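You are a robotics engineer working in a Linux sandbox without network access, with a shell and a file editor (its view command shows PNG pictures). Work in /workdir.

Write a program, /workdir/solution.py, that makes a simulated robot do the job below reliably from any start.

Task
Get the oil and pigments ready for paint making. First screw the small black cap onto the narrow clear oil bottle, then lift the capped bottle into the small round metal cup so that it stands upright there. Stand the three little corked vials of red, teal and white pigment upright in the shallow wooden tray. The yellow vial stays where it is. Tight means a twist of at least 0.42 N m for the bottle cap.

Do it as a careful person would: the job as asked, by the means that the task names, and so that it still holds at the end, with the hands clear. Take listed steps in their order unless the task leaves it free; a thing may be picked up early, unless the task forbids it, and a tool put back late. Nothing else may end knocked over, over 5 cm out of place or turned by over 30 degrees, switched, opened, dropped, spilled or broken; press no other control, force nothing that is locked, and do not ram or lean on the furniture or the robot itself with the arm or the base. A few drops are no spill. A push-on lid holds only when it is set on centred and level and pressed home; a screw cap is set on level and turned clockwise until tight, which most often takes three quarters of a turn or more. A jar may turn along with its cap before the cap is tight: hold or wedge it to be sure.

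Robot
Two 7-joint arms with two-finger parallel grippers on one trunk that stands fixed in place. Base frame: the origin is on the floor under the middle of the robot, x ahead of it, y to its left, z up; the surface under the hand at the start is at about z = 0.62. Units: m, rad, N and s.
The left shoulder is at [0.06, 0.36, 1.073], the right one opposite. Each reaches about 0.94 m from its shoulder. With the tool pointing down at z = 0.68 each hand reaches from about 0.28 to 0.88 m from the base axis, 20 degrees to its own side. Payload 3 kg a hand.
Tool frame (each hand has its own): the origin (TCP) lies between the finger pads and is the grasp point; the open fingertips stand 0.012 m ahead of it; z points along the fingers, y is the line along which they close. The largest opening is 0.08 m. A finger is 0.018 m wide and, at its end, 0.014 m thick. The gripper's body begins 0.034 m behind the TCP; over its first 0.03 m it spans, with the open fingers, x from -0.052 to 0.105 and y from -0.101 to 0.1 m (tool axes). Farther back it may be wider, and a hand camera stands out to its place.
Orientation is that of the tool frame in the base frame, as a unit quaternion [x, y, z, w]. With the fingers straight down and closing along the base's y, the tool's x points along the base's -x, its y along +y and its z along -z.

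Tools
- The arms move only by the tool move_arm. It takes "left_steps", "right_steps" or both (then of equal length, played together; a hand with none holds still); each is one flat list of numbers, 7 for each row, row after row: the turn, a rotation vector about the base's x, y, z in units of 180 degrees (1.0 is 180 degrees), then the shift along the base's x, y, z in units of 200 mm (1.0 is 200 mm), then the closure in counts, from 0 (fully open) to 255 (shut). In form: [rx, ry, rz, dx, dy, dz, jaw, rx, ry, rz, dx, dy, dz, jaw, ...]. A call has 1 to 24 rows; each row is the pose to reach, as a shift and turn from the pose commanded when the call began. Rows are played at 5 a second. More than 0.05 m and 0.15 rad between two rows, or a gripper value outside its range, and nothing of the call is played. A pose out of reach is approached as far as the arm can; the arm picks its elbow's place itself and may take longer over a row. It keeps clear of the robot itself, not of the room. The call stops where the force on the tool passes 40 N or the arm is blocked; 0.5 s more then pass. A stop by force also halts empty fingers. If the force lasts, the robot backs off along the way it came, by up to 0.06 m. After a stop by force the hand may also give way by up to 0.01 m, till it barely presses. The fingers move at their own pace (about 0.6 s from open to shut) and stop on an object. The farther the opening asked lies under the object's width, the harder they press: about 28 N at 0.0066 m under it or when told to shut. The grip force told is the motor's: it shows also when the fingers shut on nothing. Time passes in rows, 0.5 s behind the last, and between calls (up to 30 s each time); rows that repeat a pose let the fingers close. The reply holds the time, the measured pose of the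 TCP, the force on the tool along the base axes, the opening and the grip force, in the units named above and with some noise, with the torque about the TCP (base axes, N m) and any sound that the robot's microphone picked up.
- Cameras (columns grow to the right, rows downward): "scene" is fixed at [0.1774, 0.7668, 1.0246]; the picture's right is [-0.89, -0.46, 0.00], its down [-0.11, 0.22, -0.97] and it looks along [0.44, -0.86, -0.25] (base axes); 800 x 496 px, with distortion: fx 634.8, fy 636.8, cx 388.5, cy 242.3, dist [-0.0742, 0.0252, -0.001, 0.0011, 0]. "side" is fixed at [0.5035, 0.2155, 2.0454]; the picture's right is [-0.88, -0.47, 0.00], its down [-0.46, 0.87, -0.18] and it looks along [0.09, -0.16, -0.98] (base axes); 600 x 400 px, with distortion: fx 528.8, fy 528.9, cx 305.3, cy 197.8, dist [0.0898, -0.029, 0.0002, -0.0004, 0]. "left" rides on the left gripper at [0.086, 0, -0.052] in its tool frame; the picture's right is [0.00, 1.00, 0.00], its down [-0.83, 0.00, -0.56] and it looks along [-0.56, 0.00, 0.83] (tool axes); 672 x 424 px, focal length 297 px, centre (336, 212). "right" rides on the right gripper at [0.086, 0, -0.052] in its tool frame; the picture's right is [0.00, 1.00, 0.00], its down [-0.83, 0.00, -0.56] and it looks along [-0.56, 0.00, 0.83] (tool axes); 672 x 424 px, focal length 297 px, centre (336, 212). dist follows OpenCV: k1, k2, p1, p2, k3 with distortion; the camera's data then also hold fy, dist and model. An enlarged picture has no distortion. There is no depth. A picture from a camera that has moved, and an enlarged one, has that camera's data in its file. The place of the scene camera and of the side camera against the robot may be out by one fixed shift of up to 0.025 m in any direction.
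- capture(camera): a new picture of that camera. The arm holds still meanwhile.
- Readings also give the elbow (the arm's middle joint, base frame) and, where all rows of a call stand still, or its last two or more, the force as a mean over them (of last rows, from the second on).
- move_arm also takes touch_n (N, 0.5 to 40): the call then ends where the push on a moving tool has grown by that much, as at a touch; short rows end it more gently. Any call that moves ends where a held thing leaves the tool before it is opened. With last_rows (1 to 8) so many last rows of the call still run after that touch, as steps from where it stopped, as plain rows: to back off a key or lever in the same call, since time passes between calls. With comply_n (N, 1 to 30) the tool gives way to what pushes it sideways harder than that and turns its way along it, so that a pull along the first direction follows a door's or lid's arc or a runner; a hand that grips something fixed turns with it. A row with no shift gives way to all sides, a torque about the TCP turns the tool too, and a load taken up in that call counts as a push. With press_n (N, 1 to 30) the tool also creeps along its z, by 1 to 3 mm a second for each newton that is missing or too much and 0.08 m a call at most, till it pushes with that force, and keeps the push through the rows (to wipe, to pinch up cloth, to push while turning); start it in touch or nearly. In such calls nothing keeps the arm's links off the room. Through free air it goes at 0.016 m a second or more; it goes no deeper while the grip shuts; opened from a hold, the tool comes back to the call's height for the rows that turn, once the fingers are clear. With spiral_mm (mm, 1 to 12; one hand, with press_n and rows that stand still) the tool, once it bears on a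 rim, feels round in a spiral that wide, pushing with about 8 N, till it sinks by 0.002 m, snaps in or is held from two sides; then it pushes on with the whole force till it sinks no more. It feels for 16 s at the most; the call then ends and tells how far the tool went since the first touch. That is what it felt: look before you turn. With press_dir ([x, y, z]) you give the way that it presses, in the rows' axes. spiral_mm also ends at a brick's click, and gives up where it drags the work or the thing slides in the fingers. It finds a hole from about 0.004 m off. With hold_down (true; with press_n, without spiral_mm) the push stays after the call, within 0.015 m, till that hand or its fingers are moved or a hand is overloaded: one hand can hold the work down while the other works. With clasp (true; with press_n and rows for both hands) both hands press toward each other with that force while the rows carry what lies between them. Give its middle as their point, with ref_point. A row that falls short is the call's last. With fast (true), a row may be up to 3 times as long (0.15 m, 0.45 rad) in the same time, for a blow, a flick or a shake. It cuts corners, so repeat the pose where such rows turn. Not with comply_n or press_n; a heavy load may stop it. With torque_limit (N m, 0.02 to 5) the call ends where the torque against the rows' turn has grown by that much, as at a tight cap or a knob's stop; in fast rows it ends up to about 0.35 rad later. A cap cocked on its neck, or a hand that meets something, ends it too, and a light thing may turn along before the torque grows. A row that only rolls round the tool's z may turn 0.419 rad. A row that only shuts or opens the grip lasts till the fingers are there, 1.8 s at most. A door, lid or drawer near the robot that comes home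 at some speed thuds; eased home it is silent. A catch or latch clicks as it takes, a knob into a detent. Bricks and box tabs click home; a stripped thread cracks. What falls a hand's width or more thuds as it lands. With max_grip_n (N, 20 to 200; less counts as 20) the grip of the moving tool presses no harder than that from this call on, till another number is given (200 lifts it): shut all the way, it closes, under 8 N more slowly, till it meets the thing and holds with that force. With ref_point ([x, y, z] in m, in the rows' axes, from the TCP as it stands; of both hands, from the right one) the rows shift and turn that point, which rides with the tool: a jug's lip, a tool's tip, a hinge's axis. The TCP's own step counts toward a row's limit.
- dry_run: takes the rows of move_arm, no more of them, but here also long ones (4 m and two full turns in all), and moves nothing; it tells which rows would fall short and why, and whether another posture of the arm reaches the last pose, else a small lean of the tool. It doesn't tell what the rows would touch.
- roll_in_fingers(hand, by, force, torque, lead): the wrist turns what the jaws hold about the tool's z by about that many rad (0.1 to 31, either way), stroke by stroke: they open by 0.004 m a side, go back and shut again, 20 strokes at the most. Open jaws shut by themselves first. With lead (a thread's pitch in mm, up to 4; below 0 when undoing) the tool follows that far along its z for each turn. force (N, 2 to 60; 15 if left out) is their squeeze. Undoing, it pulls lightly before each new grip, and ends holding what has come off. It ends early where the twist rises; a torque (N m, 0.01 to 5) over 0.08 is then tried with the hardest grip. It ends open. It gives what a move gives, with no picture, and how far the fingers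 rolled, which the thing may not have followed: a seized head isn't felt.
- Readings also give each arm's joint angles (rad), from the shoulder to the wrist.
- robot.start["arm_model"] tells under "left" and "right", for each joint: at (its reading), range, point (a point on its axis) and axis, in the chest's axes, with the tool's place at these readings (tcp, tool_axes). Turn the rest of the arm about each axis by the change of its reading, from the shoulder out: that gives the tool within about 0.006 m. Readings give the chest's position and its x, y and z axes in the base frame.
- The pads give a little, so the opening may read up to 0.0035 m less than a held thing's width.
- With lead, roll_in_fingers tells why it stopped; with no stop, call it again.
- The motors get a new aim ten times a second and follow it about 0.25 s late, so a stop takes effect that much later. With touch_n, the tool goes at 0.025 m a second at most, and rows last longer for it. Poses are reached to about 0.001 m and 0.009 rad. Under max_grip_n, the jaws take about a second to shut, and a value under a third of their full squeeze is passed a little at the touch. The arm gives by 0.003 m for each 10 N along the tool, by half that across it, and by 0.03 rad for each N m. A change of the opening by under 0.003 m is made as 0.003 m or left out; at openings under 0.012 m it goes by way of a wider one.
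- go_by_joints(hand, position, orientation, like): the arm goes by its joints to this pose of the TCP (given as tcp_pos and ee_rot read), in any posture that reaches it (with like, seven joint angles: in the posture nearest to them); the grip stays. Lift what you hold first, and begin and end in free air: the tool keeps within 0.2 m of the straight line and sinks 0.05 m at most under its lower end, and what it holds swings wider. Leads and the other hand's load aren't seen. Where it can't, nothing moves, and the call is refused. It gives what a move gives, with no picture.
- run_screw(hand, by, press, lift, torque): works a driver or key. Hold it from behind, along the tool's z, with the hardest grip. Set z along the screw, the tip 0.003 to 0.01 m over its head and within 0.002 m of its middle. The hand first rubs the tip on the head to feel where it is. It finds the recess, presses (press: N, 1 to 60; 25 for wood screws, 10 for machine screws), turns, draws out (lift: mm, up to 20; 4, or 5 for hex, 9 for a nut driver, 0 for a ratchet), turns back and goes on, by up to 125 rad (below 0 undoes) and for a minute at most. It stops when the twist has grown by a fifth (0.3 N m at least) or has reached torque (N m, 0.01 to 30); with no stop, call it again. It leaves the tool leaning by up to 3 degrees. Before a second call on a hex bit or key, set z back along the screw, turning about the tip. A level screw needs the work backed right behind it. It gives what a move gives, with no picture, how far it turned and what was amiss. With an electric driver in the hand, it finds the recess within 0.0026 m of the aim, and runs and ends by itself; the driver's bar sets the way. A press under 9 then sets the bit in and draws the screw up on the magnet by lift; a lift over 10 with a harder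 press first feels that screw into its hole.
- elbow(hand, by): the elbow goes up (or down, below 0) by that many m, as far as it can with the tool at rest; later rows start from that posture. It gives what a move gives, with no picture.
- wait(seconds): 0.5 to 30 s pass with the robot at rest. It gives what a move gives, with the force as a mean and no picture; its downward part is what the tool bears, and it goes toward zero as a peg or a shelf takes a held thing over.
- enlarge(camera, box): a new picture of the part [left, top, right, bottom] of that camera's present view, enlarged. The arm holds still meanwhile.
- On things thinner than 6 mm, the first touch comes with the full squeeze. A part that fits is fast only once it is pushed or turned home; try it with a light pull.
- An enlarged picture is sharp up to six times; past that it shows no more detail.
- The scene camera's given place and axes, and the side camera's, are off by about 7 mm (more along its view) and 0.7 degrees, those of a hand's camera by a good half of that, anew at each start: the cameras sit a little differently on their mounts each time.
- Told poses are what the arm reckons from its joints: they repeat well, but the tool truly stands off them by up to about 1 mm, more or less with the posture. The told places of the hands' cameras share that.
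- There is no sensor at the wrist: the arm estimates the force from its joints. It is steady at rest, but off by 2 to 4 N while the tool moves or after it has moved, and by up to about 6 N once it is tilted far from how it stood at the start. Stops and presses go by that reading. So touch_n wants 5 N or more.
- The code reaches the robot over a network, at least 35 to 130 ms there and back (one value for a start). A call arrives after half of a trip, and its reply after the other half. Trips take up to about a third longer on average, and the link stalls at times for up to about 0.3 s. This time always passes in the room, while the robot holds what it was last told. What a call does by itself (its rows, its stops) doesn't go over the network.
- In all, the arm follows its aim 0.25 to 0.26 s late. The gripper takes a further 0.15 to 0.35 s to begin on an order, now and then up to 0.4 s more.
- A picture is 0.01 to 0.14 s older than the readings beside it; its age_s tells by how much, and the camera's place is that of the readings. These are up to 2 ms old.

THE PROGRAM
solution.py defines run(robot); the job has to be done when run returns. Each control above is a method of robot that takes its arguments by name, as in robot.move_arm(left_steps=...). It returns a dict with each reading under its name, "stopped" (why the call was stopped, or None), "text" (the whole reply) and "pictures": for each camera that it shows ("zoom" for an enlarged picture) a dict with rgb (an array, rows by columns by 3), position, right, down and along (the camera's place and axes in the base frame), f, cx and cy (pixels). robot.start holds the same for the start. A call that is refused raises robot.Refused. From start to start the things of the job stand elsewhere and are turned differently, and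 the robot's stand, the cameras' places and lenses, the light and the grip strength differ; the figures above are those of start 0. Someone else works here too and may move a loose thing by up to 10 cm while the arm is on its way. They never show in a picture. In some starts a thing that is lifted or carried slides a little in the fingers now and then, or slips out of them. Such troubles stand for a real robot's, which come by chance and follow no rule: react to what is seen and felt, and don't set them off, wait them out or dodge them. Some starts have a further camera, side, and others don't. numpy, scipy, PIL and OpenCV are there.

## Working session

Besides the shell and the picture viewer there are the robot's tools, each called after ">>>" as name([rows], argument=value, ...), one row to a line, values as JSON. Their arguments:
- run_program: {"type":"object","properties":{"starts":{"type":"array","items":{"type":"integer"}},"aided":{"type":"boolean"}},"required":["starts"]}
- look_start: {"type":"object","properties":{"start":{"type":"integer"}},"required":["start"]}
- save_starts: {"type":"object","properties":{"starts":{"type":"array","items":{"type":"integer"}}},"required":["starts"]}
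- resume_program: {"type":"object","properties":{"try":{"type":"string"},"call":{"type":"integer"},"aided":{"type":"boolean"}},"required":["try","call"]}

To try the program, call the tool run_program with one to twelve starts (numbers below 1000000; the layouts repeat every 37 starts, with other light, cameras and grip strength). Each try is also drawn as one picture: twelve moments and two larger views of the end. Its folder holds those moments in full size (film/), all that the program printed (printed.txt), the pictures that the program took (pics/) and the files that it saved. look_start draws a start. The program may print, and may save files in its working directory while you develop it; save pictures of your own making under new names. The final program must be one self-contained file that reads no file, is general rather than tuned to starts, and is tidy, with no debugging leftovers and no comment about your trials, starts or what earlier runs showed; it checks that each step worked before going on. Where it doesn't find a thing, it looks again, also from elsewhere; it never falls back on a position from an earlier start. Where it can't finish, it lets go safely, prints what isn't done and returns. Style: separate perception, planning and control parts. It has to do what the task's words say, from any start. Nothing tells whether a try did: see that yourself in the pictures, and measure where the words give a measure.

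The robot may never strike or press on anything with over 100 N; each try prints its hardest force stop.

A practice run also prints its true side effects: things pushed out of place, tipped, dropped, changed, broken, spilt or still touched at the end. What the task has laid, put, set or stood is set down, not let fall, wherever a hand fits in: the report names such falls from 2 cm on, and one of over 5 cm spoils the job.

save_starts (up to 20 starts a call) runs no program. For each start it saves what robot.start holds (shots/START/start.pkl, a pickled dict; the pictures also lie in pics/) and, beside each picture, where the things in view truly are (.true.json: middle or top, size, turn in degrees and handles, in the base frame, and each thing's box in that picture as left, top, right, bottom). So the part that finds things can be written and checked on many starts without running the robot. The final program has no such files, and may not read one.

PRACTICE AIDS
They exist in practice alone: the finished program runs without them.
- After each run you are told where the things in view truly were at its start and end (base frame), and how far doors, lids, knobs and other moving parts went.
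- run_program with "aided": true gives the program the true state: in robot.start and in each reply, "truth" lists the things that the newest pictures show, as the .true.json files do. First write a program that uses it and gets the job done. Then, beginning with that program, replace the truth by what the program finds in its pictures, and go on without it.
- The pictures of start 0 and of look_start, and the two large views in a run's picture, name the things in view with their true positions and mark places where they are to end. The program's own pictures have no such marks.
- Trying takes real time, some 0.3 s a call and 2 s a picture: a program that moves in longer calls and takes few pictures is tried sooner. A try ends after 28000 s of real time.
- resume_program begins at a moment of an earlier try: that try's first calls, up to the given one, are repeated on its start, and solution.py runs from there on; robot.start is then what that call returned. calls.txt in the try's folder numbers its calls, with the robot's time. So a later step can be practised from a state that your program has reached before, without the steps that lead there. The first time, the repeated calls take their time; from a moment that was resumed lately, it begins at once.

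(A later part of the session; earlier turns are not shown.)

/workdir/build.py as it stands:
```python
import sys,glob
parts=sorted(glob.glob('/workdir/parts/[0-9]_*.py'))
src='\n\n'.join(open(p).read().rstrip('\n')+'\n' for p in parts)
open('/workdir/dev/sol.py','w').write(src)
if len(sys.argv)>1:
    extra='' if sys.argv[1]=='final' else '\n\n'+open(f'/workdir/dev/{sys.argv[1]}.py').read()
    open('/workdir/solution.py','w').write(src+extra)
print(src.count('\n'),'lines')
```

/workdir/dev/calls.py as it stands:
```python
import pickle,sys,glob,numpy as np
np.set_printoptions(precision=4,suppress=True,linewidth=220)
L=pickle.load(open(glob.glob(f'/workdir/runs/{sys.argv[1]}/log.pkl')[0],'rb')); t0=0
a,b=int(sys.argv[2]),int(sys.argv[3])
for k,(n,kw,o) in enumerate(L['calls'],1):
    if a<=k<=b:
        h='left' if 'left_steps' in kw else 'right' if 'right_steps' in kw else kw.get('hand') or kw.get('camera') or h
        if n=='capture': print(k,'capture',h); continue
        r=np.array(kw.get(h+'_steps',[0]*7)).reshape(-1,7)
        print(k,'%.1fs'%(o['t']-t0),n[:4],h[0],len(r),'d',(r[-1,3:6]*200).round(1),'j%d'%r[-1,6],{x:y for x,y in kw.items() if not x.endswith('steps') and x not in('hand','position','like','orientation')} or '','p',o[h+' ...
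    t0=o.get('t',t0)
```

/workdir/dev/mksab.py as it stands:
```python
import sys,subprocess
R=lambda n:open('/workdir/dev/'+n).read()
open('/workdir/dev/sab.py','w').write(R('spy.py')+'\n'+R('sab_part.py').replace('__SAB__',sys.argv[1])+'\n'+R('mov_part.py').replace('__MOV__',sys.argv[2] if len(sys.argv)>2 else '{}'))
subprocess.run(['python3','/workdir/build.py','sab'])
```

```bash
cat /tmp/t2a.txt /tmp/t2b.txt | cut -c1-230
```

```text
0 n8 [0.584 0.334] move l0 0.9 w1 to [0.58  0.234] hold l az-40 0.0/3.6 w1 | cup r15 0.7 w1 | vials r38 10.1 w2 r-38 11.0 w2 r38 10.3 w1 25s
1 n8 [0.499 0.283] move l0 3.9 w1 to [ 0.6   -0.056] hold r az89 0.1/2.4 w1 | cup r15 0.7 w1 | vials r-28 5.5 w2 r-28 4.8 w2 r15 5.4 w1 55s
2 n8 [0.417 0.33 ] (10.7) move l15 1.7 w1 to [0.41  0.244] hold r az80 0.3/5.5 w1 | cup l-30 2.5 w1 | vials r0 1.0 w2 r0 1.0 w1 r0 1.3 w2 31s
3 n8 [0.381 0.236] move l15 1.7 w1 to [0.44  0.234] hold r az59 1.2/2.9 w1 | cup r30 1.5 w1 | vials r0 0.8 w1 r0 1.1 w2 r0 1.1 w1 23s
4 n8 [0.556 0.231] hold l az-40 0.1/2.2 w1 | cup r15 0.7 w1 | vials l0 0.7 w2 r0 0.7 w1 r38 6.1 w2 11s
5 n8 [0.594 0.406] move l0 1.0 w1 to [0.51  0.334] hold r az59 1.5/2.8 w1 | cup l-45 3.0 w1 | vials r15 2.2 w2 r0 2.0 w1 r15 2.5 w2 29s
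6 n8 [0.519 0.197] (7.2) move l0 0.3 w1 to [0.55  0.194] hold l az-80 0.0/1.2 w1 | cup l-48 5.7 w1 | vials r-38 6.4 w2 r0 1.1 w2 l0 0.5 w2 30s
7 n8 [0.633 0.343] move l0 1.4 w1 to [0.55  0.254] hold l az-50 0.0/0.8 w1 | cup l15 1.3 w1 | vials r15 3.0 w2 r0 1.2 w2 r0 1.0 w1 24s
8 n8 [0.578 0.501] move l0 2.2 w1 to [0.55  0.274] hold l az-59 0.0/2.6 w1 | cup l15 1.0 w1 | vials r-28 4.1 w2 l-28 5.4 w2 r15 4.8 w1 51s
9 n8 [0.562 0.415] move l0 1.2 w1 to [0.55  0.274] hold l az-59 0.0/2.4 w1 | cup l-60 7.7 w1 | vials r15 1.6 w2 r0 0.8 w2 r-38 5.7 w2 43s
10 n8 [ 0.554 -0.032] hold r az29 1.2/1.8 w1 | cup r15 1.0 w1 | vials r0 1.8 w1 r0 1.9 w1 r0 1.2 w1 7s
11 n8 [0.5   0.213] hold r az80 0.0/2.1 w1 | cup l-45 2.7 w1 | vials r-38 5.5 w1 r-28 5.3 w1 r15 4.7 w1 20s
12 n8 [0.5   0.334] move l0 0.8 w1 to [0.55  0.264] hold l az-40 1.2/4.8 w2 | cup r15 0.7 w1 | vials r15 2.3 w1 r15 2.9 w1 r0 3.2 w2 23s
13 n8 [0.502 0.207] (7.5) move l0 0.3 w1 to [0.49  0.174] hold l az-59 0.1/7.3 w1 | cup r15 0.8 w1 | vials r0 1.4 w1 r0 2.2 w2 r0 2.6 w2 22s
14 n8 [0.479 0.29 ] move l0 0.5 w1 to [0.53  0.284] hold l az-40 0.1/3.0 w1 | cup l15 0.9 w1 | vials r-38 8.7 w1 r-28 7.6 w2 r15 6.7 w1 29s
15 n8 [0.589 0.185] move l0 0.4 w1 to [0.56  0.224] hold l az-59 0.0/1.9 w1 | cup r15 0.8 w1 | vials r0 1.5 w1 r0 0.9 w2 r0 1.5 w1 20s
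16 n8 [0.582 0.271] move l0 0.3 w1 to [0.55  0.254] hold l az-50 0.0/0.9 w1 | cup l-45 3.6 w1 | vials r0 1.3 w2 r15 1.8 w2 r0 1.1 w2 19s
17 n8 [0.586 0.182] hold l az-50 0.0/0.8 w1 | cup r15 0.7 w1 | vials r-28 5.8 w1 r38 6.0 w2 r15 4.2 w1 18s
18 n8 [0.424 0.183] hold r az59 2.6/4.3 w1 | cup r15 1.0 w1 | vials r0 0.8 w1 r0 1.5 w1 r0 1.0 w2 11s
19 n8 [0.518 0.048] hold r az80 0.0/1.0 w1 | cup l15 1.4 w1 | vials r15 5.5 w1 r0 2.9 w1 r0 1.7 w2 11s
20 n8 [0.675 0.038] move l0 0.5 w1 to [ 0.66  -0.016] hold r az70 0.0/0.8 w1 | cup l15 0.8 w1 | vials r-38 5.8 w1 r15 5.9 w2 r-28 5.0 w2 32s
21 n8 [0.617 0.307] move r30 6.0 w2 to [0.38  0.254] hold r az70 1.6/6.8 w1 | cup l15 1.5 w1 | vials r0 0.6 w1 r0 1.3 w2 r0 0.8 w1 39s
22 n8 [0.431 0.181] hold r az80 0.1/1.4 w1 | cup r45 2.8 w1 | vials r0 0.7 w2 r0 1.6 w2 r0 2.0 w1 17s
23 n8 [0.621 0.229] move r30 3.3 w2 to [0.56  0.174] hold l az-59 0.0/1.9 w1 | cup r45 2.9 w1 | vials r0 0.8 w2 r0 2.0 w2 r0 1.5 w1 36s
24 n8 [0.564 0.477] move l0 1.9 w1 to [0.46  0.334] hold r az59 1.9/3.4 w1 | cup l-48 5.1 w1 | vials r0 0.8 w2 r0 1.3 w2 stage:r-38 5.4 w2 r0 0.9 w2 48s
25 n8 [0.47  0.226] hold r az59 1.3/2.5 w1 | cup r45 4.7 w1 | vials r0 0.6 w2 r0 1.3 w2 r0 1.5 w1 15s
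26 n8 [0.528 0.222] hold l az-40 0.3/3.0 w1 | cup r-48 11.3 w1 | vials r-15 4.4 w1 r0 4.3 w2 r15 4.7 w1 26s
27 n8 [0.635 0.439] move l0 1.6 w1 to [0.55  0.274] hold l az-59 0.0/2.4 w1 | cup l15 1.0 w1 | vials l-38 10.7 w2 r38 8.8 w2 r38 10.5 w2 41s
28 n8 [0.625 0.259] move r30 2.9 w2 to [0.56  0.224] hold l az-59 0.0/2.0 w1 | cup l-45 3.7 w1 | vials r15 1.8 w2 r0 2.7 w2 r0 1.7 w1 37s
29 n8 [0.676 0.281] move r45 4.8 w2 to [0.58  0.224] hold l az-59 0.0/1.6 w1 | cup r15 0.8 w1 | vials r-28 4.4 w2 r15 6.2 w2 r15 4.1 w2 64s
30 n8 [0.579 0.402] move l0 1.5 w1 to [0.46  0.364] hold r az59 1.8/4.6 w1 | cup l15 1.0 w1 | vials r-28 6.1 w2 r15 8.1 w1 l-28 6.0 w2 32s
31 n8 [0.686 0.453] move l30 3.5 w1 to [0.55  0.244] hold l az-40 0.3/2.3 w1 | cup l15 0.7 w1 | vials r15 3.2 w2 r15 2.4 w2 r-15 2.0 w1 38s
32 n8 [0.544 0.297] (5.5) move l0 0.4 w1 to [0.54  0.254] hold l az-50 0.0/4.0 w1 | cup r15 0.8 w1 | vials r-28 3.3 w2 r15 3.3 w1 stage:l-28 4.4 w2 r-28 4.1 w1 88s
33 n7 [0.524 0.239] hold l az-50 0.0/3.0 w1 | cup r30 2.4 w1 | vials r15 2.9 w1 l0 2.1 w2 r15 2.2 w1 19s
34 n8 [0.589 0.269] move l0 0.4 w1 to [0.55  0.254] hold l az-50 0.0/0.8 w1 | cup l-45 3.5 w1 | vials r0 1.0 w1 r0 0.8 w2 r0 1.1 w1 23s
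35 n8 [0.68  0.326] move l45 6.9 w1 to [0.58  0.224] hold l az-50 0.0/0.8 w1 | cup r15 0.8 w1 | vials r0 0.7 w1 r0 1.2 w1 stage:r-38 9.7 w1 r15 1.7 w2 59s
36 n8 [0.631 0.437] move l0 1.9 w1 to [0.52  0.284] hold l az-40 0.2/1.9 w1 | cup r45 2.5 w1 | vials l0 0.7 w2 l0 0.7 w2 r0 1.3 w1 32s
```

```bash
cd /workdir && python3 dev/mksab.py "{
19:[('cap','end',0,0.178,1),('vial','end',40,0.02,1)],
20:[('cap','start',75,0.04,1)],
22:[('cap','end',0,0.2,1),('vial','end',40,0.02,2)],
21:[('capped','start',40,0.005,1)],
18:[('cap','start',40,0.12,1),('vial','end',35,0.02,3)],
10:[('capped','end',0,0.08,1),('vial','end',0,0.052,2)]}" "{
1:[('bottle','cap_bottle',2,.06),('tray','vial_into_tray',2,.05)],
3:[('bottle','cap_bottle',2,.06),('cup','bottle_into_cup',1,.08),('tray','vial_into_tray',2,.1)]}"
```

```text
2027 lines
```

>>> run_program(starts=[3,1,19,20,22,21,18,10], aided=true)

```text
start 3: the program ran to its end; ended at 334 s after 201 calls; force stops 0; side effects: none; picture: runs/028_start3/film.png
truly, at the start (base frame, m): linseed oil bottle middle [0.381, 0.236, 0.704], turned 20.0 degrees; medium cup middle [0.855, -0.015, 0.65], turned -115.0 degrees; pigment vial middle [0.468, -0.297, 0.648], turned 98.0 degrees; vial tray middle [0.594, -0.124, 0.635], turned 26.0 degrees; pigment vial middle [0.406, -0.223, 0.648], turned 150.0 degrees; pigment vial middle [0.773, -0.379, 0.648], turned -97.0 degrees; desk fan vanes middle [0.805, 0.257, 0.885], turned to 0.0 degrees (shut 0.0, open 180.0); bottle cap middle [0.56, 0.06, 0.628], turned 0.0 degrees
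truly, at the end (base frame, m): linseed oil bottle middle [0.855, -0.016, 0.712], turned -27.0 degrees; medium cup middle [0.855, -0.015, 0.65], turned -115.0 degrees; pigment vial middle [0.592, -0.155, 0.653], turned 98.0 degrees; vial tray middle [0.594, -0.124, 0.635], turned 26.0 degrees; pigment vial middle [0.574, -0.118, 0.653], turned 164.0 degrees; pigment vial middle [0.62, -0.112, 0.653], turned -51.0 degrees; blue paint swatch middle [0.443, 0.61, 0.852], turned -90.0 degrees; light box dimmer dial middle [0.516, 0.67, 0.895], turned to 0.0 degrees (shut 0.0, open 120.0); desk fan vanes middle [0.805, 0.257, 0.885], turned to 0.0 degrees (shut 0.0, open 180.0)
truly, parts that move: desk fan vanes turns from 0 (shut) to 180 (open) degrees: 0 at the start, 0 to 0 on the way, 0 at the end; desk fan speed dial turns from 0 (shut) to 120 (open) degrees: 0 at the start, 0 to 0 on the way, 0 at the end; light box dimmer dial turns from 0 (shut) to 120 (open) degrees: 0 at the start, 0 to 0 on the way, 0 at the end; top plan chest drawer slides from 0 (shut) to 613 (open) mm: 0 at the start, 0 to 0 on the way, 0 at the end; second plan chest drawer slides from 0 (shut) to 613 (open) mm: 0 at the start, 0 to 0 on the way, 0 at the end; third plan chest drawer slides from 0 (shut) to 613 (open) mm: 0 at the start, 0 to 0 on the way, 0 at the end; fourth plan chest drawer slides from 0 (shut) to 613 (open) mm: 0 at the start, 0 to 0 on the way, 0 at the end; radio volume knob turns from 0 (shut) to 270 (open) degrees: 0 at the start, 0 to 0 on the way, 0 at the end
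#33 MOV bottle believed off by [0.04  0.024 0.   ]
#40 Trouble: the bottle is not where it was
#90 MOV cup believed off by [-0.059  0.008  0.   ]
#100 Trouble: no free way for the bottle
#157 MOV tray believed off by [-0.007 -0.073  0.   ]
#201 END views 67 sim 334 real 1222

start 1: the program ran to its end; ended at 346 s after 206 calls; force stops 0; side effects: none; picture: runs/028_start1/film.png
truly, at the start (base frame, m): linseed oil bottle middle [0.499, 0.283, 0.704], turned -112.0 degrees; medium cup middle [0.451, 0.134, 0.65], turned -15.0 degrees; pigment vial middle [0.503, -0.064, 0.648], turned 42.0 degrees; vial tray middle [0.86, -0.13, 0.635], turned 162.0 degrees; pigment vial middle [0.423, -0.044, 0.648], turned -85.0 degrees; pigment vial middle [0.36, -0.35, 0.648], turned 39.0 degrees; desk fan vanes middle [0.755, 0.207, 0.885], turned to 0.0 degrees (shut 0.0, open 180.0); desk fan middle [0.795, 0.222, 0.819], turned -70.0 degrees; blue paint swatch middle [0.393, 0.56, 0.852], turned -90.0 degrees; desk fan speed dial middle [0.729, 0.198, 0.667], turned to 0.0 degrees (shut 0.0, open 120.0); light box dimmer dial middle [0.466, 0.62, 0.895], turned to 0.0 degrees (shut 0.0, open 120.0); bottle cap middle [0.51, 0.01, 0.628], turned 0.0 degrees
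truly, at the end (base frame, m): linseed oil bottle middle [0.45, 0.133, 0.712], turned -110.0 degrees; medium cup middle [0.451, 0.134, 0.65], turned -15.0 degrees; pigment vial middle [0.859, -0.13, 0.653], turned 162.0 degrees; vial tray middle [0.86, -0.13, 0.635], turned 162.0 degrees; pigment vial middle [0.821, -0.106, 0.653], turned -107.0 degrees; pigment vial middle [0.823, -0.149, 0.653], turned -66.0 degrees; blue paint swatch middle [0.393, 0.56, 0.852], turned -90.0 degrees; light box dimmer dial middle [0.466, 0.62, 0.895], turned to 0.0 degrees (shut 0.0, open 120.0); bottle cap middle [0.45, 0.133, 0.792], turned 144.0 degrees; desk fan vanes middle [0.755, 0.207, 0.885], turned to 0.0 degrees (shut 0.0, open 180.0)
truly, parts that move: desk fan vanes turns from 0 (shut) to 180 (open) degrees: 0 at the start, 0 to 0 on the way, 0 at the end; desk fan speed dial turns from 0 (shut) to 120 (open) degrees: 0 at the start, 0 to 0 on the way, 0 at the end; light box dimmer dial turns from 0 (shut) to 120 (open) degrees: 0 at the start, 0 to 0 on the way, 0 at the end; top plan chest drawer slides from 0 (shut) to 613 (open) mm: 0 at the start, 0 to 0 on the way, 0 at the end; second plan chest drawer slides from 0 (shut) to 613 (open) mm: 0 at the start, 0 to 0 on the way, 0 at the end; third plan chest drawer slides from 0 (shut) to 613 (open) mm: 0 at the start, 0 to 0 on the way, 0 at the end; radio volume knob turns from 0 (shut) to 270 (open) degrees: 0 at the start, 0 to 0 on the way, 0 at the end; radio tuning knob turns from 0 (shut) to 270 (open) degrees: 0 at the start, 0 to 0 on the way, 0 at the end
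#32 MOV no room bottle
#128 MOV tray believed off by [-0.048 -0.013  0.   ]
#143 Trouble: the teal has slid in the fingers
#206 END views 69 sim 346 real 1178

start 19: the program ran to its end; ended at 438 s after 252 calls; force stops 0; side effects: none; picture: runs/028_start19/film.png
truly, at the start (base frame, m): linseed oil bottle middle [0.518, 0.048, 0.704], turned -48.0 degrees; medium cup middle [0.8, 0.089, 0.65], turned -170.0 degrees; pigment vial middle [0.439, 0.106, 0.648], turned -140.0 degrees; vial tray middle [0.798, -0.099, 0.635], turned 83.0 degrees; pigment vial middle [0.836, -0.247, 0.648], turned -5.0 degrees; pigment vial middle [0.585, -0.241, 0.648], turned -179.0 degrees; desk fan vanes middle [0.855, 0.307, 0.885], turned to 0.0 degrees (shut 0.0, open 180.0); bottle cap middle [0.61, 0.11, 0.628], turned 0.0 degrees; pigment vial middle [0.79, -0.25, 0.648], turned 0.0 degrees
truly, at the end (base frame, m): linseed oil bottle middle [0.799, 0.088, 0.712], turned -4.0 degrees; medium cup middle [0.8, 0.089, 0.65], turned -170.0 degrees; pigment vial middle [0.781, -0.111, 0.653], turned -169.0 degrees; vial tray middle [0.798, -0.099, 0.635], turned 84.0 degrees; pigment vial middle [0.772, -0.068, 0.653], turned 15.0 degrees; pigment vial middle [0.792, -0.144, 0.653], turned -163.0 degrees; blue paint swatch middle [0.493, 0.66, 0.852], turned -90.0 degrees; light box dimmer dial middle [0.566, 0.72, 0.895], turned to 0.0 degrees (shut 0.0, open 120.0)
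truly, parts that move: desk fan vanes turns from 0 (shut) to 180 (open) degrees: 0 at the start, 0 to 0 on the way, 0 at the end; desk fan speed dial turns from 0 (shut) to 120 (open) degrees: 0 at the start, 0 to 0 on the way, 0 at the end; top plan chest drawer slides from 0 (shut) to 613 (open) mm: 0 at the start, 0 to 0 on the way, 0 at the end; light box dimmer dial turns from 0 (shut) to 120 (open) degrees: 0 at the start, 0 to 0 on the way, 0 at the end; second plan chest drawer slides from 0 (shut) to 613 (open) mm: 0 at the start, 0 to 0 on the way, 0 at the end; third plan chest drawer slides from 0 (shut) to 613 (open) mm: 0 at the start, 0 to 0 on the way, 0 at the end; fourth plan chest drawer slides from 0 (shut) to 613 (open) mm: 0 at the start, 0 to 0 on the way, 0 at the end; radio volume knob turns from 0 (shut) to 270 (open) degrees: 0 at the start, 0 to 0 on the way, 0 at the end
#41 SAB dropped cap [0.518 0.047 0.813]
#41 Trouble: the cap slipped out of the fingers
#140 SAB dropped teal [ 0.772 -0.068  0.674]
#140 Trouble: the teal slipped out of the fingers
#220 Trouble: the white is not to be seen where it was
#252 END views 80 sim 437 real 1377

start 20: the program ran to its end; ended at 346 s after 199 calls; force stops 0; side effects: none; picture: runs/028_start20/film.png
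truly, at the start (base frame, m): linseed oil bottle middle [0.675, 0.038, 0.704], turned -20.0 degrees; medium cup middle [0.8, 0.11, 0.65], turned 0.0 degrees; pigment vial middle [0.552, 0.102, 0.648], turned 112.0 degrees; vial tray middle [0.844, -0.054, 0.635], turned 40.0 degrees; pigment vial middle [0.439, -0.051, 0.648], turned -108.0 degrees; pigment vial middle [0.737, -0.344, 0.648], turned -111.0 degrees; desk fan vanes middle [0.905, 0.307, 0.885], turned to 0.0 degrees (shut 0.0, open 180.0); bottle cap middle [0.66, 0.11, 0.628], turned 0.0 degrees; pigment vial middle [0.84, -0.25, 0.648], turned 0.0 degrees
truly, at the end (base frame, m): linseed oil bottle middle [0.8, 0.11, 0.712], turned -6.0 degrees; medium cup middle [0.8, 0.11, 0.65], turned 0.0 degrees; pigment vial middle [0.819, -0.092, 0.653], turned 98.0 degrees; vial tray middle [0.844, -0.054, 0.635], turned 40.0 degrees; pigment vial middle [0.803, -0.051, 0.653], turned -31.0 degrees; pigment vial middle [0.844, -0.054, 0.653], turned -66.0 degrees; studio light switch middle [0.43, -0.784, 1.1], turned to 7.0 degrees (shut -7.0, open 7.0); wet room light switch middle [0.384, -0.784, 1.1], turned to 7.0 degrees (shut -7.0, open 7.0); track light switch middle [0.476, -0.784, 1.1], turned to -7.0 degrees (shut -7.0, open 7.0)
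truly, parts that move: desk fan vanes turns from 0 (shut) to 180 (open) degrees: 0 at the start, 0 to 0 on the way, 0 at the end; studio light switch turns from -7 (shut) to 7 (open) degrees: 7 at the start, 7 to 7 on the way, 7 at the end; wet room light switch turns from -7 (shut) to 7 (open) degrees: 7 at the start, 7 to 7 on the way, 7 at the end; track light switch turns from -7 (shut) to 7 (open) degrees: -7 at the start, -7 to -7 on the way, -7 at the end; top plan chest drawer slides from 0 (shut) to 613 (open) mm: 0 at the start, 0 to 0 on the way, 0 at the end; desk fan speed dial turns from 0 (shut) to 120 (open) degrees: 0 at the start, 0 to 0 on the way, 0 at the end; second plan chest drawer slides from 0 (shut) to 613 (open) mm: 0 at the start, 0 to 0 on the way, 0 at the end; third plan chest drawer slides from 0 (shut) to 613 (open) mm: 0 at the start, 0 to 0 on the way, 0 at the end
#53 SAB no pose, plain drop
#56 SAB dropped cap [0.659 0.111 0.634]
#199 END views 52 sim 346 real 1174

start 22: the program ran to its end; ended at 375 s after 230 calls; force stops 0; side effects: none; picture: runs/028_start22/film.png
truly, at the start (base frame, m): linseed oil bottle middle [0.431, 0.181, 0.704], turned -109.0 degrees; medium cup middle [0.868, -0.005, 0.65], turned -2.0 degrees; pigment vial middle [0.475, -0.183, 0.648], turned -135.0 degrees; vial tray middle [0.715, -0.094, 0.635], turned 98.0 degrees; pigment vial middle [0.524, -0.019, 0.648], turned -119.0 degrees; pigment vial middle [0.582, -0.45, 0.648], turned 92.0 degrees; bottle cap middle [0.61, 0.11, 0.628], turned 0.0 degrees; desk fan vanes middle [0.855, 0.307, 0.885], turned to 0.0 degrees (shut 0.0, open 180.0); pigment vial middle [0.79, -0.25, 0.648], turned 0.0 degrees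; desk fan speed dial middle [0.829, 0.298, 0.667], turned to 0.0 degrees (shut 0.0, open 120.0)
truly, at the end (base frame, m): linseed oil bottle middle [0.868, -0.006, 0.712], turned -161.0 degrees; medium cup middle [0.868, -0.005, 0.65], turned -2.0 degrees; pigment vial middle [0.702, -0.112, 0.653], turned 108.0 degrees; vial tray middle [0.715, -0.094, 0.635], turned 98.0 degrees; pigment vial middle [0.743, -0.105, 0.653], turned -120.0 degrees; pigment vial middle [0.71, -0.066, 0.653], turned 93.0 degrees; blue paint swatch middle [0.493, 0.66, 0.852], turned -90.0 degrees; track light switch middle [0.426, -0.784, 1.1], turned to -7.0 degrees (shut -7.0, open 7.0); studio light switch middle [0.38, -0.784, 1.1], turned to 7.0 degrees (shut -7.0, open 7.0)
truly, parts that move: desk fan vanes turns from 0 (shut) to 180 (open) degrees: 0 at the start, 0 to 0 on the way, 0 at the end; desk fan speed dial turns from 0 (shut) to 120 (open) degrees: 0 at the start, 0 to 0 on the way, 0 at the end; studio light switch turns from -7 (shut) to 7 (open) degrees: 7 at the start, 7 to 7 on the way, 7 at the end; top plan chest drawer slides from 0 (shut) to 613 (open) mm: 0 at the start, 0 to 0 on the way, 0 at the end; light box dimmer dial turns from 0 (shut) to 120 (open) degrees: 0 at the start, 0 to 0 on the way, 0 at the end; second plan chest drawer slides from 0 (shut) to 613 (open) mm: 0 at the start, 0 to 0 on the way, 0 at the end; third plan chest drawer slides from 0 (shut) to 613 (open) mm: 0 at the start, 0 to 0 on the way, 0 at the end; fourth plan chest drawer slides from 0 (shut) to 613 (open) mm: 0 at the start, 0 to 0 on the way, 0 at the end
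#45 SAB dropped cap [0.431 0.18  0.834]
#45 Trouble: the cap slipped out of the fingers
#162 SAB dropped red [ 0.701 -0.112  0.674]
#162 Trouble: the red slipped out of the fingers
#230 END views 75 sim 375 real 1184

start 21: the program ran to its end; ended at 356 s after 173 calls; force stops 0; side effects: oil bottle tipped; oil bottle was dropped, not set down; picture: runs/028_start21/film.png
truly, at the start (base frame, m): linseed oil bottle middle [0.617, 0.307, 0.704], turned 48.0 degrees; medium cup middle [0.497, 0.24, 0.65], turned 89.0 degrees; pigment vial middle [0.59, -0.21, 0.648], turned 101.0 degrees; vial tray middle [0.55, -0.013, 0.635], turned 16.0 degrees; pigment vial middle [0.373, -0.172, 0.648], turned 156.0 degrees; pigment vial middle [0.775, -0.208, 0.648], turned 58.0 degrees; desk fan vanes middle [0.805, 0.307, 0.885], turned to 0.0 degrees (shut 0.0, open 180.0); desk fan middle [0.845, 0.322, 0.819], turned -70.0 degrees; desk fan speed dial middle [0.779, 0.298, 0.667], turned to 0.0 degrees (shut 0.0, open 120.0); pigment vial middle [0.74, -0.25, 0.648], turned 0.0 degrees; bottle cap middle [0.56, 0.11, 0.628], turned 0.0 degrees; radio volume knob middle [0.871, -0.352, 0.676], turned to 0.0 degrees (shut 0.0, open 270.0); radio middle [0.922, -0.3, 0.716], turned -90.0 degrees; radio tuning knob middle [0.871, -0.399, 0.676], turned to 0.0 degrees (shut 0.0, open 270.0); blue paint swatch middle [0.443, 0.66, 0.852], turned -90.0 degrees; light box dimmer dial middle [0.516, 0.72, 0.895], turned to 0.0 degrees (shut 0.0, open 120.0)
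truly, at the end (base frame, m): linseed oil bottle middle [0.378, 0.224, 0.652], turned -150.0 degrees; medium cup middle [0.497, 0.24, 0.65], turned 89.0 degrees; pigment vial middle [0.544, -0.044, 0.653], turned 115.0 degrees; vial tray middle [0.55, -0.013, 0.635], turned 16.0 degrees; pigment vial middle [0.529, 0.01, 0.653], turned 172.0 degrees; pigment vial middle [0.592, -0.001, 0.653], turned 44.0 degrees; blue paint swatch middle [0.443, 0.66, 0.852], turned -90.0 degrees; desk fan vanes middle [0.805, 0.307, 0.885], turned to 0.0 degrees (shut 0.0, open 180.0); light box dimmer dial middle [0.516, 0.72, 0.895], turned to 0.0 degrees (shut 0.0, open 120.0)
truly, parts that move: desk fan vanes turns from 0 (shut) to 180 (open) degrees: 0 at the start, 0 to 0 on the way, 0 at the end; desk fan speed dial turns from 0 (shut) to 120 (open) degrees: 0 at the start, 0 to 0 on the way, 0 at the end; radio volume knob turns from 0 (shut) to 270 (open) degrees: 0 at the start, 0 to 0 on the way, 0 at the end; radio tuning knob turns from 0 (shut) to 270 (open) degrees: 0 at the start, 0 to 0 on the way, 0 at the end; light box dimmer dial turns from 0 (shut) to 120 (open) degrees: 0 at the start, 0 to 0 on the way, 0 at the end; top plan chest drawer slides from 0 (shut) to 613 (open) mm: 0 at the start, 0 to 0 on the way, 0 at the end; second plan chest drawer slides from 0 (shut) to 613 (open) mm: 0 at the start, 0 to 0 on the way, 0 at the end; third plan chest drawer slides from 0 (shut) to 613 (open) mm: 0 at the start, 0 to 0 on the way, 0 at the end
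#96 SAB dropped bottle [0.382 0.227 0.772]
#96 Trouble: the bottle slipped out of the fingers
#102 Trouble: no way to stand the bottle up
#104 Trouble: no way to stand the bottle up
#106 Trouble: no way to stand the bottle up
#173 Not done: the bottle does not stand in the cup
#173 END views 57 sim 356 real 1499

start 18: the program ran to its end; ended at 561 s after 304 calls; force stops 0; side effects: none; picture: runs/028_start18/film.png
truly, at the start (base frame, m): linseed oil bottle middle [0.424, 0.183, 0.704], turned -176.0 degrees; medium cup middle [0.769, 0.038, 0.65], turned 112.0 degrees; pigment vial middle [0.398, -0.056, 0.648], turned 115.0 degrees; vial tray middle [0.729, -0.149, 0.635], turned 69.0 degrees; pigment vial middle [0.474, -0.157, 0.648], turned -58.0 degrees; pigment vial middle [0.578, -0.161, 0.648], turned -30.0 degrees; desk fan vanes middle [0.805, 0.257, 0.885], turned to 0.0 degrees (shut 0.0, open 180.0); bottle cap middle [0.56, 0.06, 0.628], turned 0.0 degrees; pigment vial middle [0.74, -0.3, 0.648], turned 0.0 degrees; desk fan speed dial middle [0.779, 0.248, 0.667], turned to 0.0 degrees (shut 0.0, open 120.0); radio volume knob middle [0.871, -0.402, 0.676], turned to 0.0 degrees (shut 0.0, open 270.0); desk fan middle [0.845, 0.272, 0.819], turned -70.0 degrees; radio middle [0.922, -0.35, 0.716], turned -90.0 degrees; radio tuning knob middle [0.871, -0.449, 0.676], turned to 0.0 degrees (shut 0.0, open 270.0); top plan chest drawer middle [0.599, -0.03, 0.532], slid to 0.0 (shut 0.0, open 0.613)
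truly, at the end (base frame, m): linseed oil bottle middle [0.768, 0.037, 0.712], turned 168.0 degrees; medium cup middle [0.769, 0.038, 0.65], turned 111.0 degrees; pigment vial middle [0.715, -0.115, 0.636], turned -173.0 degrees; vial tray middle [0.728, -0.149, 0.635], turned 70.0 degrees; pigment vial middle [0.512, -0.113, 0.648], turned -38.0 degrees; pigment vial middle [0.543, -0.053, 0.648], turned -14.0 degrees; blue paint swatch middle [0.443, 0.61, 0.852], turned -90.0 degrees; desk fan vanes middle [0.805, 0.257, 0.885], turned to 0.0 degrees (shut 0.0, open 180.0)
truly, parts that move: desk fan vanes turns from 0 (shut) to 180 (open) degrees: 0 at the start, 0 to 0 on the way, 0 at the end; desk fan speed dial turns from 0 (shut) to 120 (open) degrees: 0 at the start, 0 to 0 on the way, 0 at the end; radio volume knob turns from 0 (shut) to 270 (open) degrees: 0 at the start, 0 to 0 on the way, 0 at the end; radio tuning knob turns from 0 (shut) to 270 (open) degrees: 0 at the start, 0 to 0 on the way, 0 at the end; top plan chest drawer slides from 0 (shut) to 613 (open) mm: 0 at the start, 0 to 0 on the way, 0 at the end; light box dimmer dial turns from 0 (shut) to 120 (open) degrees: 0 at the start, 0 to 0 on the way, 0 at the end; second plan chest drawer slides from 0 (shut) to 613 (open) mm: 0 at the start, 0 to 0 on the way, 0 at the end; third plan chest drawer slides from 0 (shut) to 613 (open) mm: 0 at the start, 0 to 0 on the way, 0 at the end
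#41 SAB dropped cap [0.56  0.06  0.792]
#41 Trouble: the cap slipped out of the fingers
#195 SAB dropped red [ 0.742 -0.109  0.676]
#195 Trouble: the red slipped out of the fingers
#239 Trouble: the hand touched something on the way to the red
#250 Trouble: the hand touched something on the way to the red
#261 Trouble: the hand touched something on the way to the red
#272 Trouble: the hand touched something on the way to the red
#282 Trouble: the red is not where it was
#296 Trouble: the red slipped out of the fingers
#302 Trouble: no way to stand the red up
#304 Not done: vials that do not stand in the tray: red, teal, white
#304 END views 91 sim 558 real 1755

start 10: the program ran to its end; ended at 348 s after 203 calls; force stops 0; side effects: oil bottle was dropped, not set down; picture: runs/028_start10/film.png
truly, at the start (base frame, m): linseed oil bottle middle [0.554, -0.032, 0.704], turned -37.0 degrees; medium cup middle [0.785, 0.011, 0.65], turned -111.0 degrees; pigment vial middle [0.567, -0.21, 0.648], turned -145.0 degrees; vial tray middle [0.792, -0.136, 0.635], turned 11.0 degrees; pigment vial middle [0.777, -0.354, 0.648], turned 40.0 degrees; pigment vial middle [0.57, -0.481, 0.648], turned 58.0 degrees; desk fan vanes middle [0.855, 0.257, 0.885], turned to 0.0 degrees (shut 0.0, open 180.0); bottle cap middle [0.61, 0.06, 0.628], turned 0.0 degrees; desk fan middle [0.895, 0.272, 0.819], turned -70.0 degrees; desk fan speed dial middle [0.829, 0.248, 0.667], turned to 0.0 degrees (shut 0.0, open 120.0); desk fan plug middle [1.078, 0.05, 0.8], turned -90.0 degrees
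truly, at the end (base frame, m): linseed oil bottle middle [0.783, 0.009, 0.712], turned -38.0 degrees; medium cup middle [0.785, 0.011, 0.65], turned -111.0 degrees; pigment vial middle [0.79, -0.123, 0.653], turned -16.0 degrees; vial tray middle [0.792, -0.136, 0.635], turned 11.0 degrees; pigment vial middle [0.797, -0.163, 0.653], turned 39.0 degrees; pigment vial middle [0.749, -0.144, 0.653], turned 131.0 degrees
truly, parts that move: desk fan vanes turns from 0 (shut) to 180 (open) degrees: 0 at the start, 0 to 0 on the way, 0 at the end; desk fan speed dial turns from 0 (shut) to 120 (open) degrees: 0 at the start, 0 to 0 on the way, 0 at the end; top plan chest drawer slides from 0 (shut) to 613 (open) mm: 0 at the start, 0 to 0 on the way, 0 at the end; second plan chest drawer slides from 0 (shut) to 613 (open) mm: 0 at the start, 0 to 0 on the way, 0 at the end; third plan chest drawer slides from 0 (shut) to 613 (open) mm: 0 at the start, 0 to 0 on the way, 0 at the end; radio volume knob turns from 0 (shut) to 270 (open) degrees: 0 at the start, 0 to 0 on the way, 0 at the end; radio tuning knob turns from 0 (shut) to 270 (open) degrees: 0 at the start, 0 to 0 on the way, 0 at the end; fourth plan chest drawer slides from 0 (shut) to 613 (open) mm: 0 at the start, 0 to 0 on the way, 0 at the end
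#84 SAB dropped bottle [0.784 0.011 0.864]
#84 Trouble: the bottle slipped out of the fingers
#131 SAB dropped red [ 0.79  -0.119  0.707]
#131 Trouble: the red slipped out of the fingers
#203 END views 65 sim 348 real 1063
```

```bash
cd /workdir; sed -n '/SAB dropped red/,$p' runs/028_start18/trace.txt | cut -c1-150; sed -n '/SAB dropped/,/#11[0-9]/p' runs/028_start21/trace.txt | cut -c1-150; sed -n '/SAB dropped teal/,$p' runs/028_start19/trace.txt | cut -c1-150;  sed -n '/SAB dropped cap/,/screw_cap/p' runs/028_start18/trace.txt runs/028_start22/trace.txt | cut -c1-150; python3 dev/calls.py 028_start18 232 296 | grep -v "capture\|go_b" | cut -c1-200
```

```text
#195 t356 SAB dropped red [ 0.742 -0.109  0.676]
#195 t356 Trouble: the red slipped out of the fingers
#199 t364 overview
#200 t364   v55 red found [ 0.717 -0.118  0.637] [-0.77 -0.63  0.  ]
#201 t364 stand_up 
#201 t364 pick white right tilt0 [ 0.696 -0.152  0.66 ] c2.4
#211 t390 set_down right [ 0.542 -0.053  0.62 ]
#213 t397    height 0.2
#216 t400 stand_up 
#216 t400 pick teal right tilt0 [ 0.734 -0.17   0.66 ] c0.4
#227 t419 set_down right [ 0.512 -0.113  0.62 ]
#229 t424    height 0.4
#232 t426 stand_up 
#232 t426 pick red right tilt-30 [ 0.709 -0.116  0.641] c5.9
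#239 t443 Trouble: the hand touched something on the way to the red
#242 t450 overview
#244 t450 stand_up 
#244 t450 pick red right tilt-30 [ 0.709 -0.116  0.641] c7.9
#250 t465 Trouble: the hand touched something on the way to the red
#253 t472 overview
#255 t472 stand_up 
#255 t472 pick red right tilt-30 [ 0.709 -0.115  0.641] c9.9
#261 t488 Trouble: the hand touched something on the way to the red
#264 t494 overview
#266 t494 stand_up 
#266 t494 pick red right tilt-30 [ 0.709 -0.115  0.641] c11.9
#272 t509 Trouble: the hand touched something on the way to the red
#275 t515 overview
#277 t515 stand_up 
#277 t515 pick red right tilt-30 [ 0.708 -0.115  0.641] c13.9
#281 t527   v81 lost red
#282 t527   v82 red found [ 0.718 -0.121  0.637] [ 0.14 -0.99  0.  ]
#282 t527 Trouble: the red is not where it was
#284 t534 overview
#286 t534 stand_up 
#286 t534 pick red right tilt20 [ 0.718 -0.128  0.641] c3.3
#296 t551 Trouble: the red slipped out of the fingers
#300 t558 overview
#302 t558   v88 red found [ 0.707 -0.103  0.637] [-0.46  0.89  0.  ]
#302 t558 stand_up 
#302 t558 Trouble: no way to stand the red up
#302 t558 overview
#304 t558 Not done: vials that do not stand in the tray: red, teal, white
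#304 t558 END views 91 sim 558 real 1755
#96 t188 SAB dropped bottle [0.382 0.227 0.772]
#96 t188 Trouble: the bottle slipped out of the fingers
#100 t195 overview
#102 t195   v27 bottle found [0.378 0.222 0.652] [ 0.5  -0.87  0.  ]
#102 t195 stand_up 
#102 t195 Trouble: no way to stand the bottle up
#102 t195 overview
#104 t195 stand_up 
#104 t195 Trouble: no way to stand the bottle up
#104 t195 overview
#106 t195 stand_up 
#106 t195 Trouble: no way to stand the bottle up
#106 t195 pick red right tilt0 [ 0.59  -0.21   0.655] c0.1
#121 t284 set_down right [ 0.543 -0.044  0.625]
#123 t289    height 0.1
#126 t292 pick teal right tilt0 [ 0.373 -0.172  0.655] c0.3
#141 t312 set_down right [0.529 0.01  0.625]
#144 t317    height -0.0
#147 t320 pick white right tilt0 [ 0.774 -0.207  0.655] c0.0
#163 t342 set_down right [ 0.591 -0.001  0.625]
#166 t348    height 0.0
#169 t351 overview
#173 t356 Not done: the bottle does not stand in the cup
#173 t356 END views 57 sim 356 real 1499
#140 t253 SAB dropped teal [ 0.772 -0.068  0.674]
#140 t253 Trouble: the teal slipped out of the fingers
#144 t260 overview
#146 t260   v42 teal found [ 0.78  -0.086  0.637] [ 0.18 -0.98  0.  ]
#146 t260 stand_up 
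#146 t260 pick teal right tilt15 [ 0.78  -0.086  0.64 ] c3.4
#157 t288   v45 slid teal [-1.3  0.   1.5] tilt 1
#157 t288 set_down right [ 0.592 -0.068  0.62 ]
#160 t294    height -0.5
#163 t297 stand_up 
#163 t297 pick teal right tilt20 [ 0.593 -0.074  0.636] c0.7
#173 t321 set_down right [ 0.592 -0.038  0.62 ]
#175 t325    height 0.4
#178 t328 pick teal right tilt15 [ 0.593 -0.041  0.655] c0.5
#193 t351 set_down right [ 0.773 -0.068  0.625]
#195 t356    height -0.3
#198 t359 pick white right tilt0 [ 0.585 -0.242  0.655] c0.0
#213 t380 set_down right [ 0.792 -0.145  0.625]
#216 t386    height 0.2
#220 t389 Trouble: the white is not to be seen where it was
#222 t394 overview
#226 t397   v69 white found [ 0.792 -0.145  0.654] [0. 0. 1.]
#227 t404 pick red right tilt0 [0.439 0.106 0.655] c0.1
#243 t424 set_down right [ 0.781 -0.112  0.625]
#245 t430    height -0.2
#248 t433 overview
#252 t437 END views 80 sim 437 real 1377
#41 t94 SAB dropped cap [0.56  0.06  0.792]
#41 t94 Trouble: the cap slipped out of the fingers
#51 t114 overview
#53 t114   v17 cap found [0.437 0.122 0.628] [0. 0. 1.]
#53 t114 pick bottle left tilt0 [0.424 0.183 0.781] c0.2
#64 t141 set_down left [0.532 0.207 0.62 ]
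#66 t145    height 0.2
#69 t148 hold_bottle bottle left tilt-88 [0.529 0.21  0.688] c0.0
#82 t170 pick cap right tilt0 [0.437 0.122 0.634] c1.9
#97 t194    height -0.6
#97 t194 screw_cap right
#45 t92 SAB dropped cap [0.431 0.18  0.834]
#45 t92 Trouble: the cap slipped out of the fingers
#53 t106 overview
#54 t106   v19 cap found [0.43  0.182 0.787] [0. 0. 1.]
#55 t106 hold_bottle bottle right tilt-88 [0.43  0.176 0.688] c0.1
#68 t128 pick cap left tilt0 [0.43  0.181 0.793] c1.9
#79 t142    height 9.0
#80 t147 screw_cap left
236 1.3s move r 1 d [0. 0. 0.] j54  p [0.7092, -0.1166, 0.7167] F [0.8, -1.3, 0.8] T [0.08, 0.25, 0.14] op 0.0631 
239 4.1s move r 13 d [  0.4  -0.  -75. ] j54 {'touch_n': 10} p [0.7132, -0.116, 0.6559] F [1.4, -0.5, 0.6] T [0.19, 0.16, 0.26] op 0.0631 stopped in row 13 (right hand): the force on the tool changed 
240 1.7s move r 5 d [-3.8  0.2 60.5] j54  p [0.709, -0.1161, 0.7159] F [0.1, 0.3, 0.7] T [0.03, 0.01, 0.19] op 0.0631 
247 0.8s move r 1 d [0. 0. 0.] j54  p [0.7092, -0.1153, 0.7167] F [1.8, -1.2, 1.0] T [0.09, 0.15, 0.13] op 0.0631 
250 3.9s move r 13 d [  0.1   0.  -75. ] j54 {'touch_n': 10} p [0.7093, -0.1161, 0.6559] F [1.2, -0.4, 0.8] T [0.02, 0.0, 0.23] op 0.0631 stopped in row 12 (right hand): the force on the tool changed 
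251 1.7s move r 5 d [ 0.1  0.6 60.5] j54  p [0.7097, -0.1152, 0.7168] F [1.5, -1.2, 0.4] T [0.01, 0.08, 0.19] op 0.0631 
258 0.8s move r 1 d [0. 0. 0.] j54  p [0.7091, -0.1156, 0.7162] F [0.8, -1.4, 1.3] T [0.14, -0.02, 0.24] op 0.0631 
261 4.0s move r 13 d [ -0.    0.1 -75. ] j54 {'touch_n': 10} p [0.7094, -0.1155, 0.6557] F [1.9, -1.7, 3.5] T [0.25, 0.27, 0.15] op 0.0629 stopped in row 13 (right hand): the force on the tool changed
262 1.6s move r 5 d [-0.2  0.1 60.7] j54  p [0.7088, -0.1153, 0.7163] F [1.8, -0.4, 0.5] T [0.07, 0.16, 0.13] op 0.0631 
269 0.8s move r 1 d [0. 0. 0.] j54  p [0.7087, -0.1154, 0.7168] F [0.5, -1.0, 0.0] T [0.34, 0.2, 0.29] op 0.0631 
272 4.0s move r 13 d [ -0.   0. -75.] j54 {'touch_n': 10} p [0.7093, -0.1154, 0.6556] F [1.6, -0.9, 0.9] T [0.13, 0.0, 0.23] op 0.0631 stopped in row 13 (right hand): the force on the tool changed by 
273 1.6s move r 5 d [-0.5  0.2 60.8] j54  p [0.7082, -0.1151, 0.7163] F [1.1, -0.7, -0.2] T [0.08, 0.0, 0.26] op 0.0631 
280 0.8s move r 1 d [0. 0. 0.] j54  p [0.7085, -0.1152, 0.7162] F [1.2, -0.6, 1.1] T [0.14, 0.07, 0.04] op 0.0631 
290 1.1s move r 1 d [0. 0. 0.] j114  p [0.718, -0.1281, 0.7163] F [0.0, 0.1, 1.5] T [0.01, -0.06, 0.03] op 0.0441 
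292 3.8s move r 13 d [ -0.9  -0.7 -75. ] j114 {'touch_n': 10} p [0.7174, -0.1289, 0.6408] F [0.3, -1.0, 1.8] T [0.06, 0.07, 0.16] op 0.0441 
294 2.0s move r 1 d [0. 0. 0.] j255  p [0.7174, -0.129, 0.6409] F [0.5, -1.0, 2.0] T [0.07, 0.07, 0.15] op 0.0232 
295 2.0s move r 4 d [ 0.   0.  48.2] j255  p [0.7171, -0.1292, 0.6892] F [1.1, -1.0, 0.8] T [0.23, 0.08, 0.21] op 0.0 stopped in row 4 (right hand): the held thing left the tool; the commanded 
296 1.2s move r 3 d [0. 0. 0.] j255  p [0.7171, -0.1293, 0.6891] F [0.6, -1.5, 1.4] T [0.26, 0.01, 0.21] op 0.0 
```

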